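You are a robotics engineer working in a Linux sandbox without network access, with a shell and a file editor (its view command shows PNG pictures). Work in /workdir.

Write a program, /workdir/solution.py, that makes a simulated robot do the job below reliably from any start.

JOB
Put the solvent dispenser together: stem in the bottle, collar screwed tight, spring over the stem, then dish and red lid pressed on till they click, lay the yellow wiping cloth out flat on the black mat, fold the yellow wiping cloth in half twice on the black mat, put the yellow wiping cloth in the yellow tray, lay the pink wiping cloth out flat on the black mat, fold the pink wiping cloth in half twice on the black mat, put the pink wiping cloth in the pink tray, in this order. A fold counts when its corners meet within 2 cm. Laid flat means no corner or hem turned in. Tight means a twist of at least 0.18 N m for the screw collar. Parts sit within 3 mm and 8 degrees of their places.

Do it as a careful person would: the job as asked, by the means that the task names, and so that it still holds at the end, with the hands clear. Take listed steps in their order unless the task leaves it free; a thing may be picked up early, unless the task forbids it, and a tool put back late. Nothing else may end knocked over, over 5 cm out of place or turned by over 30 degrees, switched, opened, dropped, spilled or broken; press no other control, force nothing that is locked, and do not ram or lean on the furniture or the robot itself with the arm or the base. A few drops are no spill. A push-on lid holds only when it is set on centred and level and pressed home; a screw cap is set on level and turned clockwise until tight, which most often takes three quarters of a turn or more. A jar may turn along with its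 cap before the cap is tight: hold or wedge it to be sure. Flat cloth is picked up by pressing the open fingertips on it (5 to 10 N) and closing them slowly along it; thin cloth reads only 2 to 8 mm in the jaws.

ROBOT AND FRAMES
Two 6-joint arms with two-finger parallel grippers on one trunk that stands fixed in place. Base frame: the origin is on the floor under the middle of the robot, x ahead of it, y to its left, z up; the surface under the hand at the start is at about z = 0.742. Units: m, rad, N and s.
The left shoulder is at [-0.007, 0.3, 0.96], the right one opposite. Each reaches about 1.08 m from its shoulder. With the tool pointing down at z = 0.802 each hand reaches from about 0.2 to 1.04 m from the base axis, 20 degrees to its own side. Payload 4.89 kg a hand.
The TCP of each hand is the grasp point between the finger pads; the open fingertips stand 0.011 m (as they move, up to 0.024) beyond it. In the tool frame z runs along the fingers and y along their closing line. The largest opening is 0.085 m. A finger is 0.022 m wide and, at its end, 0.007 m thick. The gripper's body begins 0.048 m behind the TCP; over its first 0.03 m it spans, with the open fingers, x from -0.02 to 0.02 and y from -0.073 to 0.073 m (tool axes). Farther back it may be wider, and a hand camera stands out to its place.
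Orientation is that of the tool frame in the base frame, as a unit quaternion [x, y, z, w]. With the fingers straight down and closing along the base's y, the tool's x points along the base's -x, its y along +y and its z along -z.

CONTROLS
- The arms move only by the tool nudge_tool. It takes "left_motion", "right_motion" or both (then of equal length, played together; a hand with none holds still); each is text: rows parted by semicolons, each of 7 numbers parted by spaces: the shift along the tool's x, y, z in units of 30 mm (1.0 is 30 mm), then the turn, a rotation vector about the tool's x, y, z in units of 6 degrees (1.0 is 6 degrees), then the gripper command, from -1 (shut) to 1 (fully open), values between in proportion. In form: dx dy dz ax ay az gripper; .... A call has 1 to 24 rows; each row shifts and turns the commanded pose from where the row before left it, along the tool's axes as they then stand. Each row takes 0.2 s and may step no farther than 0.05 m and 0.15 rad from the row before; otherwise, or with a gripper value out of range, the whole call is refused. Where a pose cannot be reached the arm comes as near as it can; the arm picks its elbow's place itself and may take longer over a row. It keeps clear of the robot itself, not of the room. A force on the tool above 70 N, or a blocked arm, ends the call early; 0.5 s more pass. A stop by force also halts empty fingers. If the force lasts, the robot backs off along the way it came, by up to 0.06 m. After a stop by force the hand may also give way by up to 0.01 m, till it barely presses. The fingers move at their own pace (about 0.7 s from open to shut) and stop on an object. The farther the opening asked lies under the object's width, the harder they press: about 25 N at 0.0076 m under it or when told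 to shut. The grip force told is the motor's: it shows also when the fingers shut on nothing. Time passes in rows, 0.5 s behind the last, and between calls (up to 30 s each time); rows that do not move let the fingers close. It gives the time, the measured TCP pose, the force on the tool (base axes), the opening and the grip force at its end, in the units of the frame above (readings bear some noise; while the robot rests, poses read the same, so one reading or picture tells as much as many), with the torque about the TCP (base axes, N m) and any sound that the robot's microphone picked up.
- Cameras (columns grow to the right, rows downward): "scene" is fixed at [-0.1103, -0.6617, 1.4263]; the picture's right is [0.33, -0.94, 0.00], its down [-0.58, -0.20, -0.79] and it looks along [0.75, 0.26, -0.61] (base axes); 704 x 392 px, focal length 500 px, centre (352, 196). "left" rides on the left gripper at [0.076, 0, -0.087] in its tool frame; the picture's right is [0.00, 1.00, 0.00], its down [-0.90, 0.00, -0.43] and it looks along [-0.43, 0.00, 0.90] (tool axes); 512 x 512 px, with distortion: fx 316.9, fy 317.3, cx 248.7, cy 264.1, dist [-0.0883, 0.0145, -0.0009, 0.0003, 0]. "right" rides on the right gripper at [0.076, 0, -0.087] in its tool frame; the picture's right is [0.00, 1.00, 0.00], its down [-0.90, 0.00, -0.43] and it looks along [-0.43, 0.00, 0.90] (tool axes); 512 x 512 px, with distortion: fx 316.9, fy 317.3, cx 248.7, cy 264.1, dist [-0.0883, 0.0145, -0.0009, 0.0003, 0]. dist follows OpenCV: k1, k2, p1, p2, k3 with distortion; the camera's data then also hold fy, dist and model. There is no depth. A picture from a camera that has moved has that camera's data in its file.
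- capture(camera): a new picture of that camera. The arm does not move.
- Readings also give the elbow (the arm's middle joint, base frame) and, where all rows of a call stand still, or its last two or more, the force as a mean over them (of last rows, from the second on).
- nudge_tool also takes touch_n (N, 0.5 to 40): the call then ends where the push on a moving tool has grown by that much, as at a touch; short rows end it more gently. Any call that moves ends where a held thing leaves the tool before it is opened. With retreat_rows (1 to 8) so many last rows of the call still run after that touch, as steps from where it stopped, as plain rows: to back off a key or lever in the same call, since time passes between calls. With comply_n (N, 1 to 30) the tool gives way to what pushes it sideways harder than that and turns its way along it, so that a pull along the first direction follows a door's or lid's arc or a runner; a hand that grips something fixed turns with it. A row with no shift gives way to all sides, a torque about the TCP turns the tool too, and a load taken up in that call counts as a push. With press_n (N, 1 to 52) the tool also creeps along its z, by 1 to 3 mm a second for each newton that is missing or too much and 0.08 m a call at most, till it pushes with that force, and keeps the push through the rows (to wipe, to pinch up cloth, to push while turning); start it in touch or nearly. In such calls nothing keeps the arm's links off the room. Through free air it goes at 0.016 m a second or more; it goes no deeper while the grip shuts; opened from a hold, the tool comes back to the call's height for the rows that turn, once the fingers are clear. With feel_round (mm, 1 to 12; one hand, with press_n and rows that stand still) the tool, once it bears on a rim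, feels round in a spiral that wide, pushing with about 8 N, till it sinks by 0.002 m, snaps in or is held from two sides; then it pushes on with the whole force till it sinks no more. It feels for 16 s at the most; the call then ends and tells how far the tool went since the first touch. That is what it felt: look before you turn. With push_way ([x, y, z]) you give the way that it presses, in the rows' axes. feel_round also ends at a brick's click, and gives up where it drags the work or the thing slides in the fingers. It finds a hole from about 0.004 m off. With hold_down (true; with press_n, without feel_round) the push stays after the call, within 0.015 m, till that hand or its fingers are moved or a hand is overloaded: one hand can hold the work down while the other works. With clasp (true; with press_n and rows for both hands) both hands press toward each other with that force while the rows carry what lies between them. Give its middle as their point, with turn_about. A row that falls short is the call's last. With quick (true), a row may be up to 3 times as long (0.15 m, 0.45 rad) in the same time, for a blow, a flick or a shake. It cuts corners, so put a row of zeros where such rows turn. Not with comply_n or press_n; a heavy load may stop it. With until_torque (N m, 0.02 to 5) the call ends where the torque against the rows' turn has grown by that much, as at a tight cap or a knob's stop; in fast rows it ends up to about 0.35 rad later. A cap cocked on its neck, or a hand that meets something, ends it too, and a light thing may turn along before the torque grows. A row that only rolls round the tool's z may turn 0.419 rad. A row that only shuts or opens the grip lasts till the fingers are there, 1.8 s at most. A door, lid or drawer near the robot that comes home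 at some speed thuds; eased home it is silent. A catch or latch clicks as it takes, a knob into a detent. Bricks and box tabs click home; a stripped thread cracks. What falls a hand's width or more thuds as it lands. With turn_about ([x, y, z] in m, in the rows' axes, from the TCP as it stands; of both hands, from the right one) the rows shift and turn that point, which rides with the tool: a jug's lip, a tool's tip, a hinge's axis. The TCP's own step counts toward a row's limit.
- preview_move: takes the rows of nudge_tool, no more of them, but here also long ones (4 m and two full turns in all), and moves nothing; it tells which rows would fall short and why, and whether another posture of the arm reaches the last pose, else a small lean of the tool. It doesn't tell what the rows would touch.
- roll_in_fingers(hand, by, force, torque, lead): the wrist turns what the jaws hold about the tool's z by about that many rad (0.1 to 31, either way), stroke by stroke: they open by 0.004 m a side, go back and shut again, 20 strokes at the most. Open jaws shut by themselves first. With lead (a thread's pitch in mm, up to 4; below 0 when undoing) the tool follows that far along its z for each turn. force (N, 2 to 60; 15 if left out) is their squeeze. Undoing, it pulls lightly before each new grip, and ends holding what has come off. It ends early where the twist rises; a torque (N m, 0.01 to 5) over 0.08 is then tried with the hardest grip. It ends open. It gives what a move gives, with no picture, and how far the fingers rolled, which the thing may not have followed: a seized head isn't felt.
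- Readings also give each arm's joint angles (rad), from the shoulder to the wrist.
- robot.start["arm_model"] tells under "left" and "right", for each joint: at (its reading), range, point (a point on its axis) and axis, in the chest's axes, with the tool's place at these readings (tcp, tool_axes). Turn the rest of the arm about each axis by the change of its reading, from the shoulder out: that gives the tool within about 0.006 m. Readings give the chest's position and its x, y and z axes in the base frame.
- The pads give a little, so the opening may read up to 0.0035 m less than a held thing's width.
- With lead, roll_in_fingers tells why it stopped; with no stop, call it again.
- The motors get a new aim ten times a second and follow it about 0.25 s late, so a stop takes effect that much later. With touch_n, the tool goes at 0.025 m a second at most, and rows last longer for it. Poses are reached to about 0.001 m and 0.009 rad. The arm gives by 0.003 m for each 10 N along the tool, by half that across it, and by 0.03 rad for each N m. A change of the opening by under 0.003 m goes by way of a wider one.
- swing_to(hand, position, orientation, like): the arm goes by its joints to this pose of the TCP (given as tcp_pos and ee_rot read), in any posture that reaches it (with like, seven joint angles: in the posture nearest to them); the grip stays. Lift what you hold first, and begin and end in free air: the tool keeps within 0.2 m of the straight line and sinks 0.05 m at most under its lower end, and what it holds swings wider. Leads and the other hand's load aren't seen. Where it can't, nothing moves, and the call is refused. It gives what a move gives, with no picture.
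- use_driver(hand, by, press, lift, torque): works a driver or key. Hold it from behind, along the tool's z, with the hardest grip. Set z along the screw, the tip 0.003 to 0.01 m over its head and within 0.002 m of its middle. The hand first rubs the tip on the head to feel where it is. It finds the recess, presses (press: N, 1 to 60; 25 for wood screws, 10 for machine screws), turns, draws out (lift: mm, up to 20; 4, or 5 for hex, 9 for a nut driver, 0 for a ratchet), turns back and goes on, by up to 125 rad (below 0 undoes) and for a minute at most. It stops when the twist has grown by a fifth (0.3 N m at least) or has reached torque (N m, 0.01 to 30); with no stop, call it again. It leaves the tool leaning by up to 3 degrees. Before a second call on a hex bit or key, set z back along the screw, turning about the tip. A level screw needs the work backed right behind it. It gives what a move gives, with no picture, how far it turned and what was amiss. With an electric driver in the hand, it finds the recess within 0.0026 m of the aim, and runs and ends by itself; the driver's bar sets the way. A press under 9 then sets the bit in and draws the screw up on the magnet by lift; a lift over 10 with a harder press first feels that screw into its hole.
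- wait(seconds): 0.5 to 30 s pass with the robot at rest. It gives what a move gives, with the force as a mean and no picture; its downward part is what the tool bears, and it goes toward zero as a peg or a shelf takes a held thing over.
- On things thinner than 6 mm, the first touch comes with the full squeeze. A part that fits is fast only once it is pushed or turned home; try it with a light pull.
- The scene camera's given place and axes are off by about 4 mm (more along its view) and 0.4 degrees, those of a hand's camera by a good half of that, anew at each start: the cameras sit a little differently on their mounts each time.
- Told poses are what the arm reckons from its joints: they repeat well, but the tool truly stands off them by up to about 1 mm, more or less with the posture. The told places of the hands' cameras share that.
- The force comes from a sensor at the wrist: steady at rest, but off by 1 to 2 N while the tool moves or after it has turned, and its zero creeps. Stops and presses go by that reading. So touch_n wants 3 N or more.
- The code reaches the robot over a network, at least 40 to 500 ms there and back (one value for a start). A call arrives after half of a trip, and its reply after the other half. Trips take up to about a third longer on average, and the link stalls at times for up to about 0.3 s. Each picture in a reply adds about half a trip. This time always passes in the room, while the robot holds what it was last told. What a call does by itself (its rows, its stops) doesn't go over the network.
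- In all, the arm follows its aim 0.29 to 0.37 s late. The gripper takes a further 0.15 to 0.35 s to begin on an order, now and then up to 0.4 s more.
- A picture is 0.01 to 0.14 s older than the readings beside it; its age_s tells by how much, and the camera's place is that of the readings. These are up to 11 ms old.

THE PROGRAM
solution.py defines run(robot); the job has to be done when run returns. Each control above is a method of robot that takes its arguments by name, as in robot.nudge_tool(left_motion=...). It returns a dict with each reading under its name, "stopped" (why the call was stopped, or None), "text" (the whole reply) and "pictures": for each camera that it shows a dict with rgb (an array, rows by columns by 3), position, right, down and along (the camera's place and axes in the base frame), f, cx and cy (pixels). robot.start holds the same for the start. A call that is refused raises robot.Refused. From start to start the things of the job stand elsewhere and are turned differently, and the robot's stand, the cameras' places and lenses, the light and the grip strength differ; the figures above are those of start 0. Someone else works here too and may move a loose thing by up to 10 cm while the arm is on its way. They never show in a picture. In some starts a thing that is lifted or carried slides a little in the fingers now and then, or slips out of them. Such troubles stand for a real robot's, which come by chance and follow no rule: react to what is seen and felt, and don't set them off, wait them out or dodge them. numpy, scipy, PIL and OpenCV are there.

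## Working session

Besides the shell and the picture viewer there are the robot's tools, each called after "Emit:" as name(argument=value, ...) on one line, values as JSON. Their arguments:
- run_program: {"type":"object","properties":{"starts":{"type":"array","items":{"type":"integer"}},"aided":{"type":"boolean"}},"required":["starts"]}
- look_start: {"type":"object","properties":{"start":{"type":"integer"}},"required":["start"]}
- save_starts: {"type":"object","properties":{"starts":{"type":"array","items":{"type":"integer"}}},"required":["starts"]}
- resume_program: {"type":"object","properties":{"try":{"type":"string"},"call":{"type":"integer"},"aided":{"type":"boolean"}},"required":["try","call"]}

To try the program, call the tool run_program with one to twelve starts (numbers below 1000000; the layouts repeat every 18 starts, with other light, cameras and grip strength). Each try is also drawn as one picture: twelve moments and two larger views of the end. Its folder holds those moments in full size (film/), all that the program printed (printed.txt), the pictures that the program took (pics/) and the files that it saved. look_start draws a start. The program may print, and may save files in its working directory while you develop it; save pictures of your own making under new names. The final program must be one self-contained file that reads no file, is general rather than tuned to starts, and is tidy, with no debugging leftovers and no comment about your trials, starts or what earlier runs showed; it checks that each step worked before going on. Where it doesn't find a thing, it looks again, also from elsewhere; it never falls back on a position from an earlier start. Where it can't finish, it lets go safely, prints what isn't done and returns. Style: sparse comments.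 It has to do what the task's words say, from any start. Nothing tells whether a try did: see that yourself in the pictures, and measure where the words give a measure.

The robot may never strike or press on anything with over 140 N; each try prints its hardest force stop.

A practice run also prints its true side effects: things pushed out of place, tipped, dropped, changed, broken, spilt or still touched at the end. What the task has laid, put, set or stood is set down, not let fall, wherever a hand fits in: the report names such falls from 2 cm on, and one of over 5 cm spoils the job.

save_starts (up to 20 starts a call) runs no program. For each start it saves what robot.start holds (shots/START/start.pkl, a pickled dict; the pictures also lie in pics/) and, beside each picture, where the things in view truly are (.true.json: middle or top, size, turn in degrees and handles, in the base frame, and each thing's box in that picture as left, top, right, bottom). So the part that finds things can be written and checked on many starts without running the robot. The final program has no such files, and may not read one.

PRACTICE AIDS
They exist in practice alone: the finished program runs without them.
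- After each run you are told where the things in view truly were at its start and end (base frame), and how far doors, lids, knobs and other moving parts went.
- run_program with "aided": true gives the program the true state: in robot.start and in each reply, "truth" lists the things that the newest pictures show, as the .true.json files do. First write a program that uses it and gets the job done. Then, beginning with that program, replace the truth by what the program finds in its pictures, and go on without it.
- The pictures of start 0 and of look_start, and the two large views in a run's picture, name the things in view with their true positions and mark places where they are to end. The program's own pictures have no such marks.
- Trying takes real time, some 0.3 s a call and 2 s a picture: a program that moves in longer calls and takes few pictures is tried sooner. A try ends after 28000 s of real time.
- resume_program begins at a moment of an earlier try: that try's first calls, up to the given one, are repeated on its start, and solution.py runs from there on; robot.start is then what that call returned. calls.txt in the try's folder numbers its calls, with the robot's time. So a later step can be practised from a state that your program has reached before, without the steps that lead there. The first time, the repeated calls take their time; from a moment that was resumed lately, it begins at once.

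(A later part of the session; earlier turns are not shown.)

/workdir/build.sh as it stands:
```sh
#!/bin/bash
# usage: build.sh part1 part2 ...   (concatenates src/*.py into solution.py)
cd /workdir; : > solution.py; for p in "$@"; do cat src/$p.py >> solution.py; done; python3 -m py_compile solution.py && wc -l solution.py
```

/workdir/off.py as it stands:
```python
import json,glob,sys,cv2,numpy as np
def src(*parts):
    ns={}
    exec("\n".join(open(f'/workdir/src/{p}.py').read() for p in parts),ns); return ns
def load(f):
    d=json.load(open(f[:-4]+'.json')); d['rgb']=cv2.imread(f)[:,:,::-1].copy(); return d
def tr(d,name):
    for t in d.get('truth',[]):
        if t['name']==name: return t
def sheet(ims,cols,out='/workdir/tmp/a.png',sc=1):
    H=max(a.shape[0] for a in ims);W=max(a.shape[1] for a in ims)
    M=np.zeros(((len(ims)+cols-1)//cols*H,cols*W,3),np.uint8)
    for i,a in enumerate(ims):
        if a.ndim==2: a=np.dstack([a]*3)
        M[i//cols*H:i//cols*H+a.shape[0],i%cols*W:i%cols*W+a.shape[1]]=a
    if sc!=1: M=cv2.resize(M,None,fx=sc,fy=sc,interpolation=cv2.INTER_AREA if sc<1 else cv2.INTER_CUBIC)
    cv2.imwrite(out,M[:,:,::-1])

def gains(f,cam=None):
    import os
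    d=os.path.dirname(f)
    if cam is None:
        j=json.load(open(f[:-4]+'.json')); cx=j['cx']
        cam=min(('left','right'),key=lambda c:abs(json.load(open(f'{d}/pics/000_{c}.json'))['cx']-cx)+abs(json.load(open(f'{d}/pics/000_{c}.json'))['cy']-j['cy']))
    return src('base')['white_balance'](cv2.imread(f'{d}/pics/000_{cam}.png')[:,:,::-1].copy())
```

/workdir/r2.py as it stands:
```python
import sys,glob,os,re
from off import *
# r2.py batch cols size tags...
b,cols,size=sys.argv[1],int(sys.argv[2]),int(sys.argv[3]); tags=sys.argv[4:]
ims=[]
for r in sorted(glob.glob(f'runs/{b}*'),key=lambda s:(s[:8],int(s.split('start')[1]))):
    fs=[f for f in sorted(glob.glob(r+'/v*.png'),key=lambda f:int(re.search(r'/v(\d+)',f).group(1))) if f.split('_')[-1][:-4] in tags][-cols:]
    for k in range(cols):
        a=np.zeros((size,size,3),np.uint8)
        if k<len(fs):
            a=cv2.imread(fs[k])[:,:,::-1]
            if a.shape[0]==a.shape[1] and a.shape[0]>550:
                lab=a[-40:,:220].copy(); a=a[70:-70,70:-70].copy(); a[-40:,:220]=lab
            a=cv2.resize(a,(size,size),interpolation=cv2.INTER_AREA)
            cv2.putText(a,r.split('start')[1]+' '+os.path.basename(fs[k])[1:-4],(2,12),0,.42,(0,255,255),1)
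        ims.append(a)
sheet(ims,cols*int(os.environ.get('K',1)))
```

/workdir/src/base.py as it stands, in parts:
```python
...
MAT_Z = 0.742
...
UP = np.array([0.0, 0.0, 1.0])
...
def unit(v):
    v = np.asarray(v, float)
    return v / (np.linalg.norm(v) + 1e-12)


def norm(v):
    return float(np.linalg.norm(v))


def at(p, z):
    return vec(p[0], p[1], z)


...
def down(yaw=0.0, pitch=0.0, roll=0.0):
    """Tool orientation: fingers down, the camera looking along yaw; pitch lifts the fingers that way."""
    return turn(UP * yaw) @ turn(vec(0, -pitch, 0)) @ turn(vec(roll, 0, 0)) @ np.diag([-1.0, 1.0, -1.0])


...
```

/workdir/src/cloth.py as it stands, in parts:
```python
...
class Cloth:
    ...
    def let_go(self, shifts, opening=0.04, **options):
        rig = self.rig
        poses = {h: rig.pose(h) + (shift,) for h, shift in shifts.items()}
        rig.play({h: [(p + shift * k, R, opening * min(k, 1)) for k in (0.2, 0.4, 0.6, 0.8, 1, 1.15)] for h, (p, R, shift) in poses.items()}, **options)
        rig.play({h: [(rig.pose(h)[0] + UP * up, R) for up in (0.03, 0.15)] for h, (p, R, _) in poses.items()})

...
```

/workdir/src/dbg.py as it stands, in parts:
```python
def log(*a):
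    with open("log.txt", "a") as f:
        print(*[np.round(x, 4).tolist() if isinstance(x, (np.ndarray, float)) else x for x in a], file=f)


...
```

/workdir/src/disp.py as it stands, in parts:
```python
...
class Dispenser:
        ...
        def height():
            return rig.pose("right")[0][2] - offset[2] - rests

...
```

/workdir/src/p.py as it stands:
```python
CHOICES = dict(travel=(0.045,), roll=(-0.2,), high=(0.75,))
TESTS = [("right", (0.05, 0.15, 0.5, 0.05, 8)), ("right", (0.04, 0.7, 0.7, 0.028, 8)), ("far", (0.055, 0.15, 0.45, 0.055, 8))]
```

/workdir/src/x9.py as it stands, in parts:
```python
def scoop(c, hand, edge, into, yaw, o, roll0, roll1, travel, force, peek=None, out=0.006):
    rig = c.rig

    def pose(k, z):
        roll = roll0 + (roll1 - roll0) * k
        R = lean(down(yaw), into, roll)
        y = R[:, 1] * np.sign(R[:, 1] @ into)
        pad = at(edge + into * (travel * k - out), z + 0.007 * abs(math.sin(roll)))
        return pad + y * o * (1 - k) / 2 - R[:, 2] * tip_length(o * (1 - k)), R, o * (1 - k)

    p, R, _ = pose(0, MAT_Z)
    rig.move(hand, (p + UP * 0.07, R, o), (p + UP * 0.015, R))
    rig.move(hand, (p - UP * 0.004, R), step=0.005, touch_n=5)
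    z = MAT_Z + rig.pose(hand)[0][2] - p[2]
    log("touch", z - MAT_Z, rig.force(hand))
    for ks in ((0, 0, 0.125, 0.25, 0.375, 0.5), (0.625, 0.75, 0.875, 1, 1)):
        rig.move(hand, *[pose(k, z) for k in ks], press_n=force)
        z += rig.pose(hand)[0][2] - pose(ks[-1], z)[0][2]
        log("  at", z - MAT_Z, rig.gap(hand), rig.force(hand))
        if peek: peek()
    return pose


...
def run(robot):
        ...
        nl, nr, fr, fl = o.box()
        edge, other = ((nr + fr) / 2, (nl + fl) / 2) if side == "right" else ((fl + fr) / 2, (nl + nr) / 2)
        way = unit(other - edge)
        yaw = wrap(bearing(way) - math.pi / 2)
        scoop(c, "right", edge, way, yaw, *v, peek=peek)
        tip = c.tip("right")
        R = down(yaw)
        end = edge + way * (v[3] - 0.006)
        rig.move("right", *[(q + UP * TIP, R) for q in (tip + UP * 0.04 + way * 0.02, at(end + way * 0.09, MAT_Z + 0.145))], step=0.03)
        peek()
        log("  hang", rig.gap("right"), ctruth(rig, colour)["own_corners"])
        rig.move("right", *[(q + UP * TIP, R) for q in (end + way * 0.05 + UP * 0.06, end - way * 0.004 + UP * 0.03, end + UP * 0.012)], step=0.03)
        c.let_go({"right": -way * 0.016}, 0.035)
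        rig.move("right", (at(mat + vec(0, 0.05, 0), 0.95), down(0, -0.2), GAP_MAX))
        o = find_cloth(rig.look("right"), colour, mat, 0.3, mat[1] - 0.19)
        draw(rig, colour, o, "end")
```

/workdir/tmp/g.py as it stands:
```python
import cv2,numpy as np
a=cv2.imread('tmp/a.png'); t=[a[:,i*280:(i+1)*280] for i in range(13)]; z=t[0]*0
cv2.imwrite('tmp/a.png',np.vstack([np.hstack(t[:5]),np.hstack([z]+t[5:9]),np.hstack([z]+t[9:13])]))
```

View /workdir/tmp/a.png

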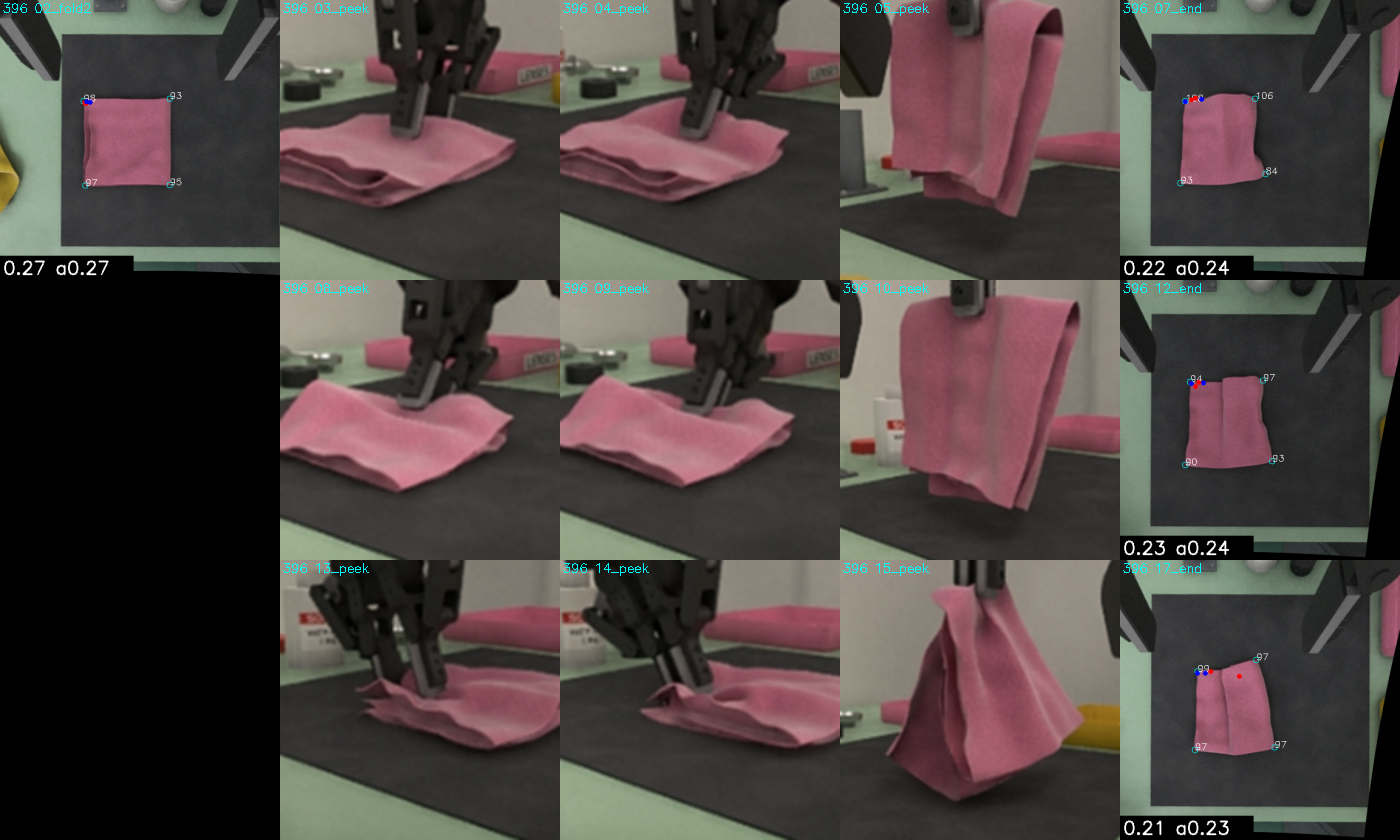

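```bash
cd /workdir
python3 - <<'E'
s=open('src/x9.py').read()
s=s.replace('at(end + way * 0.09, MAT_Z + 0.145))]','at(end + way * 0.14, MAT_Z + 0.155))]')
s=s.replace('(end + way * 0.05 + UP * 0.06, end - way * 0.004 + UP * 0.03, end + UP * 0.012)','(end + way * 0.11 + UP * 0.12, end + way * 0.05 + UP * 0.075, end + way * 0.012 + UP * 0.035, end + UP * 0.012)')
s=s.replace('c.let_go({"right": -way * 0.016}, 0.035)','c.let_go({"right": -way * 0.006}, 0.022)')
s=s.replace('for ks in ((0, 0, 0.125, 0.25, 0.375, 0.5), (0.625, 0.75, 0.875, 1, 1)):','for ks in ((0, 0, 0.17, 0.33, 0.5), (0.67, 0.83, 1, 1)):')
open('src/x9.py','w').write(s)
open('src/p.py','w').write('''CHOICES = dict(travel=(0.045,), roll=(-0.2,), high=(0.75,))
TESTS = [("right", (0.03, 0.6, 0.6, 0.015, 4)), ("right", (0.024, 0.25, 0.4, 0.022, 5)), ("right", (0.035, 0.95, 0.95, 0.02, 4))]
''')
E
./build.sh base see csee rig dbg cdbg cloth p x9
```

```text
1216 solution.py
```

Emit:
resume_program(try="018_start396", call=105, aided=true)

```text
start 396: the program ran to its end; ended at 269 s after 53 calls; force stops 0; side effects: none; picture: runs/024_start396/film.png
truly, at the start (base frame, m): pump stem middle [0.967, -0.609, 0.751], turned 172.0 degrees; bronze spring middle [0.89, -0.495, 0.748], turned 4.0 degrees; screw collar middle [0.825, -0.502, 0.749], turned 12.0 degrees; steel dish middle [0.868, -0.578, 0.749], turned 90.0 degrees; red dust lid middle [0.947, -0.46, 0.748], turned 152.0 degrees; yellow wiping cloth middle [0.534, -0.106, 0.755], its own corners [[0.466, -0.011, 0.74], [0.477, -0.12, 0.741], [0.483, -0.166, 0.755], [0.662, -0.058, 0.741]], 33% lying open; black mat top [0.6, -0.435, 0.742], turned -90.0 degrees; yellow tray top [0.517, -0.729, 0.744], turned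 -86.0 degrees; pink wiping cloth middle [0.79, -0.099, 0.758], its own corners [[0.779, -0.095, 0.741], [0.834, -0.173, 0.779], [0.75, -0.104, 0.774], [0.823, -0.014, 0.741]], 25% lying open; pink tray top [0.766, -0.727, 0.744], turned -90.0 degrees; brass thumb nut middle [0.545, 0.067, 0.748], turned -90.0 degrees; brass thumb nut middle [0.607, 0.067, 0.748], turned -90.0 degrees; mist hood middle [0.545, 0.128, 0.765], turned -90.0 degrees; mist hood middle [0.607, 0.128, 0.765], turned -90.0 degrees; mist hood middle [0.545, 0.19, 0.765], turned -90.0 degrees; red link plug middle [0.67, 0.13, 0.752], turned -90.0 degrees
truly, at the end (base frame, m): pump stem middle [0.967, -0.609, 0.751], turned 172.0 degrees; bronze spring middle [0.89, -0.495, 0.748], turned 4.0 degrees; screw collar middle [0.825, -0.502, 0.749], turned 12.0 degrees; steel dish middle [0.868, -0.578, 0.749], turned 90.0 degrees; red dust lid middle [0.947, -0.46, 0.748], turned 152.0 degrees; yellow wiping cloth middle [0.534, -0.106, 0.755], its own corners [[0.466, -0.011, 0.74], [0.477, -0.12, 0.741], [0.483, -0.166, 0.755], [0.662, -0.058, 0.741]], 33% lying open; black mat top [0.6, -0.435, 0.742], turned -90.0 degrees; pink wiping cloth middle [0.607, -0.364, 0.755], its own corners [[0.656, -0.289, 0.752], [0.668, -0.323, 0.758], [0.673, -0.334, 0.743], [0.66, -0.291, 0.744]], 24% lying open; pink tray top [0.766, -0.727, 0.744], turned -90.0 degrees; dispenser bottle middle [0.84, -0.435, 0.786], turned -90.0 degrees; yellow tray middle [0.517, -0.729, 0.755], turned -86.0 degrees; pink tray middle [0.766, -0.727, 0.755], turned -90.0 degrees
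```

```bash
cd /workdir; R=$(ls -d runs/* | sort | tail -1); cat $R/log.txt | cut -c1-170; grep -m2 reach $R/trace.txt | cut -c100-; python3 r2.py ${R:5:3} 13 280 peek fold2 hang end; python3 tmp/g.py
```

```text
{'travel': 0.045, 'roll': -0.2, 'high': 0.75}
touch 0.0008 [0.4, 0.4, 0.7]
  at 0.0002 0.0232 [-0.3, -6.9, 8.4]
  at 0.0012 0.0044 [1.3, -1.7, 3.0]
gap 0.0039 [[0.664, -0.569, 0.744], [0.662, -0.573, 0.743], [0.661, -0.295, 0.743], [0.663, -0.298, 0.747]]
  T fold2 [[0.66, -0.296, 0.756], [0.662, -0.304, 0.756], [0.661, -0.294, 0.743], [0.663, -0.297, 0.747]] 0.27 0.765 
TEST right (0.03, 0.6, 0.6, 0.015, 4)
touch -0.0002 [0.3, 0.7, 1.8]
  at -0.0 0.0152 [-1.2, -1.6, 4.6]
  at 0.0028 0.0007 [1.7, 3.1, 7.8]
  hang 0.0005 [[0.651, -0.279, 0.752], [0.632, -0.245, 0.768], [0.667, -0.309, 0.744], [0.662, -0.293, 0.743]]
  T end [[0.656, -0.289, 0.752], [0.667, -0.322, 0.757], [0.673, -0.334, 0.743], [0.66, -0.291, 0.744]] 0.24 0.798 
TEST right (0.024, 0.25, 0.4, 0.022, 5)
touch 0.0004 [0.4, 1.1, 1.2]
  at 0.0003 0.0124 [0.3, -2.5, 3.9]
  at -0.0008 0.0 [0.1, -0.5, 2.7]
  hang 0.0 [[0.656, -0.289, 0.752], [0.668, -0.323, 0.758], [0.673, -0.334, 0.743], [0.66, -0.291, 0.744]]
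  T end [[0.656, -0.289, 0.752], [0.668, -0.323, 0.758], [0.673, -0.334, 0.743], [0.66, -0.291, 0.744]] 0.24 0.798 
TEST right (0.035, 0.95, 0.95, 0.02, 4)
touch 0.0009 [-0.8, 0.4, 1.6]
  at 0.0006 0.0168 [0.1, -2.3, 2.4]
  at 0.0003 0.0 [0.2, -0.1, -0.1]
  hang 0.0 [[0.656, -0.289, 0.752], [0.668, -0.323, 0.758], [0.673, -0.334, 0.743], [0.66, -0.291, 0.744]]
  T end [[0.656, -0.289, 0.752], [0.668, -0.323, 0.758], [0.673, -0.334, 0.743], [0.66, -0.291, 0.744]] 0.24 0.798 
```

View /workdir/tmp/a.png

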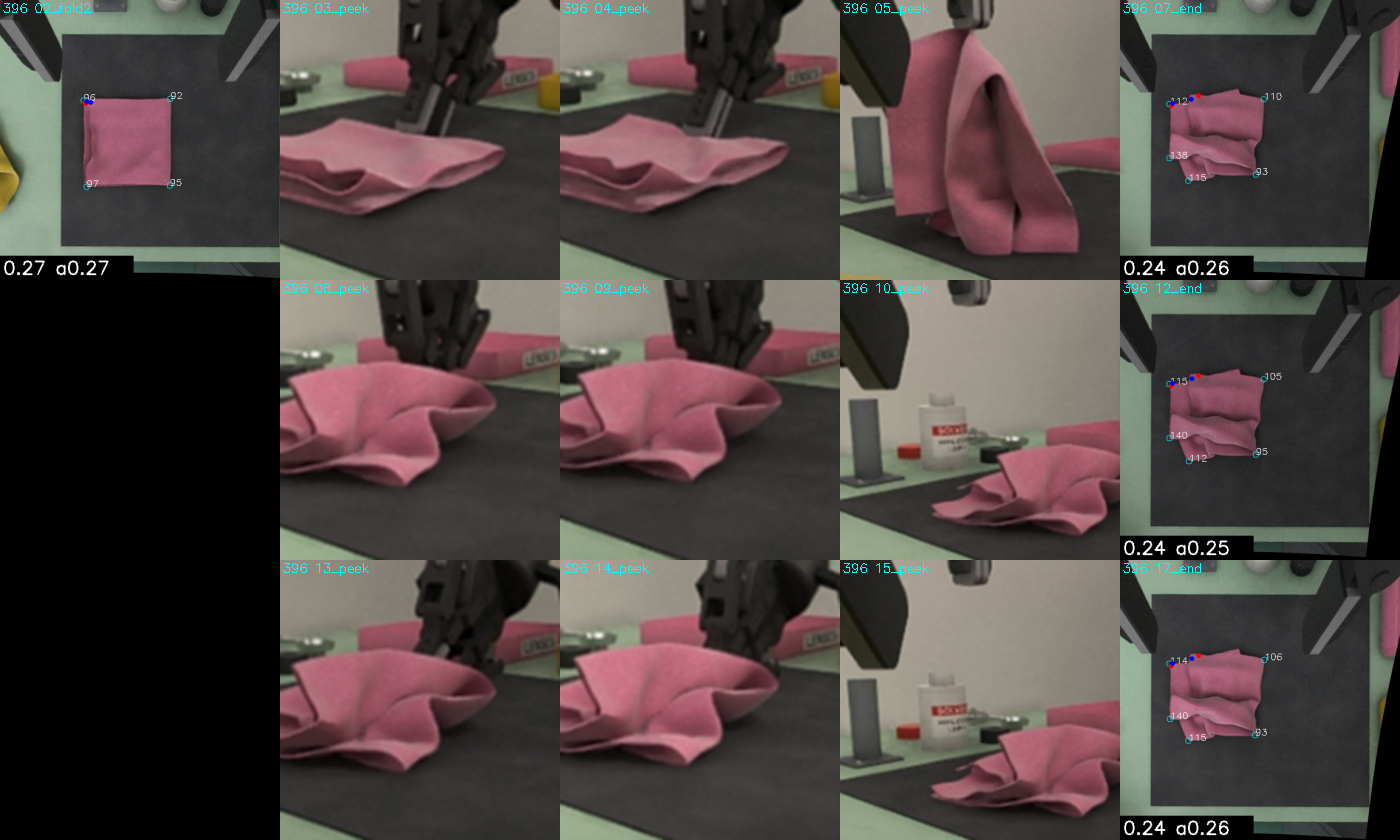

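```bash
cd /workdir
cat > z6.py <<'E'
from off import *
import re,ast
ns=src('base','see','csee'); globals().update(ns)
for r in sorted(glob.glob('runs/018_*')):
    L=open(r+'/log.txt').read().split('\n')
    k=[i for i,l in enumerate(L) if 'T fold1' in l]
    if not k: continue
    k=k[0]
    C=lambda l: np.array(ast.literal_eval(l[l.index('[['):l.index(']]')+2]))
    f=C(L[k]); flat=C([l for l in L[:k] if l.startswith('  T')][-1]); hang=C([l for l in L[:k] if l.startswith('  S')][-1])
    T=[l for l in open(r+'/trace.txt') if "'press_n': 7" in l]
    t=float([l for l in L[:k] if l.startswith('closed')][-1].split()[-1])
    o=[]
    for h,sg in (('l',1),('r',-1)):
        l=[x for x in T if x.split()[1]==h and abs(float(x.split()[0])-t)<.05][0]
        p,e=[np.array(ast.literal_eval(m)) for m in re.findall(r'\[[^\]]*\]',l)[:2]]
        tip=p+down(*e)[:,2]*.0237
        idx=np.argsort(-sg*flat[:,1])[:2]; idx=idx[np.argsort(flat[idx,0])]
        a,b=flat[idx]; u=unit(b-a)
        o.append("%s pinch %+.0f in %.0f pitch %.2f side %.0f gap %s hang %+.0f off %+.0f,%+.0f"%(h,1000*(tip-(a+b)/2)@u,1000*abs(np.cross(u,tip-a)[2]),e[1],1000*norm(b-a),l.split('gap')[1].split()[0],1000*(hang[idx[0],2]-hang[idx[1],2]),*(1000*(f[idx[0]]-f[idx[1]])[:2])))
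    print(r[9:],' | '.join(o))
E
python3 z6.py; python3 r2.py 018 1 330 hang; python3 - <<'E'
import glob,cv2,numpy as np
from off import *
ims=[]
for s in (319,337,342,355,378,409):
    f=sorted(glob.glob(f'runs/018_start{s}/v*_fold1.png'))[0]; ims.append(cv2.imread(f)[180:400,130:480,::-1])
sheet(ims,3,sc=1.5)
E
```

```text
start319 l pinch +3 in 21 pitch 0.01 side 275 gap 0.0088 hang -11 off +7,+3 | r pinch -3 in 17 pitch -0.01 side 264 gap 0.0024 hang -7 off -12,+26
start337 l pinch +0 in 27 pitch 0.16 side 276 gap 0.0024 hang +2 off -4,+9 | r pinch -0 in 22 pitch -0.00 side 269 gap 0.0088 hang +8 off -17,+11
start342 l pinch -6 in 22 pitch 0.00 side 273 gap 0.0024 hang +8 off -20,-5 | r pinch +2 in 16 pitch -0.01 side 269 gap 0.0024 hang -4 off +1,-9
start355 l pinch -7 in 24 pitch 0.10 side 272 gap 0.0024 hang +32 off -32,+10 | r pinch -9 in 18 pitch -0.00 side 275 gap 0.01 hang +18 off -13,+14
start360 l pinch -4 in 19 pitch 0.00 side 269 gap 0.0024 hang +2 off +0,+1 | r pinch -4 in 15 pitch 0.00 side 268 gap 0.0024 hang +1 off -4,+1
start378 l pinch -1 in 18 pitch 0.00 side 274 gap 0.0024 hang +3 off -4,-12 | r pinch +4 in 17 pitch -0.01 side 275 gap 0.0024 hang -6 off +1,-5
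start391 l pinch -4 in 5 pitch 0.11 side 269 gap 0.0027 hang -3 off -10,+10 | r pinch +31 in 16 pitch -0.01 side 170 gap 0.01 hang -15 off +26,+23
start396 l pinch +3 in 21 pitch 0.00 side 277 gap 0.0023 hang +1 off -2,+3 | r pinch +3 in 16 pitch -0.00 side 274 gap 0.0023 hang -4 off -2,-4
start409 l pinch -3 in 21 pitch 0.05 side 266 gap 0.0024 hang +4 off -5,+6 | r pinch -2 in 17 pitch -0.00 side 277 gap 0.0024 hang +0 off -7,+0
```

View /workdir/tmp/a.png

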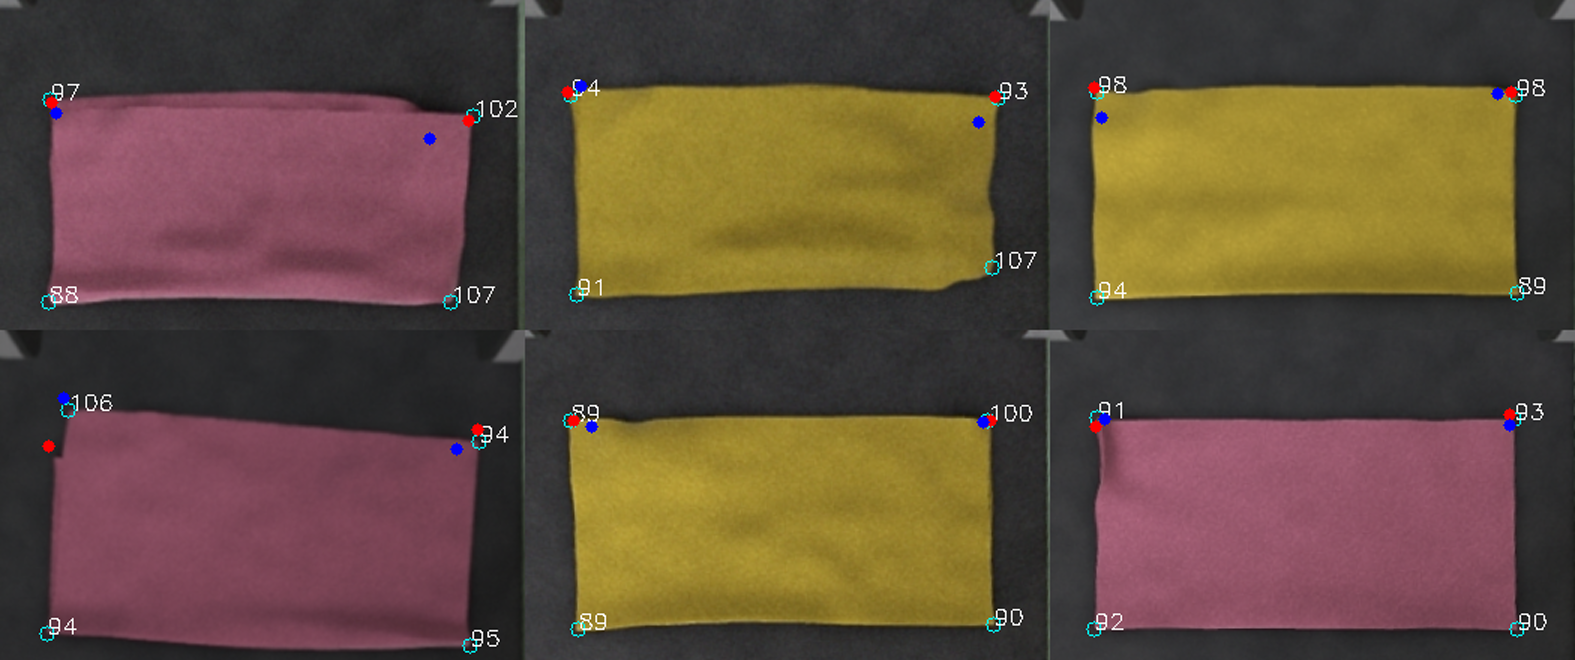

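```bash
cd /workdir && ls && wc -l src/*.py
```

```text
__pycache__
build.sh
cam.py
lay.py
mock.py
mont.py
off.py
pics
r.sh
r2.py
runs
shots
solution.py
src
start0
t2.py
t3.py
t4.py
t5.py
t6.py
t_see.py
tmp
z1.py
z2.py
z3.py
z4.py
z5.py
z6.py
   184 src/base.py
    88 src/c0.py
    38 src/cdbg.py
   317 src/cloth.py
   120 src/csee.py
    86 src/dbg.py
   403 src/disp.py
     2 src/p.py
   134 src/rig.py
   237 src/see.py
    53 src/x1.py
   122 src/x2.py
   109 src/x3.py
     9 src/x4.py
    15 src/x5.py
    69 src/x6.py
   116 src/x7.py
    49 src/x8.py
    98 src/x9.py
  2249 total
```

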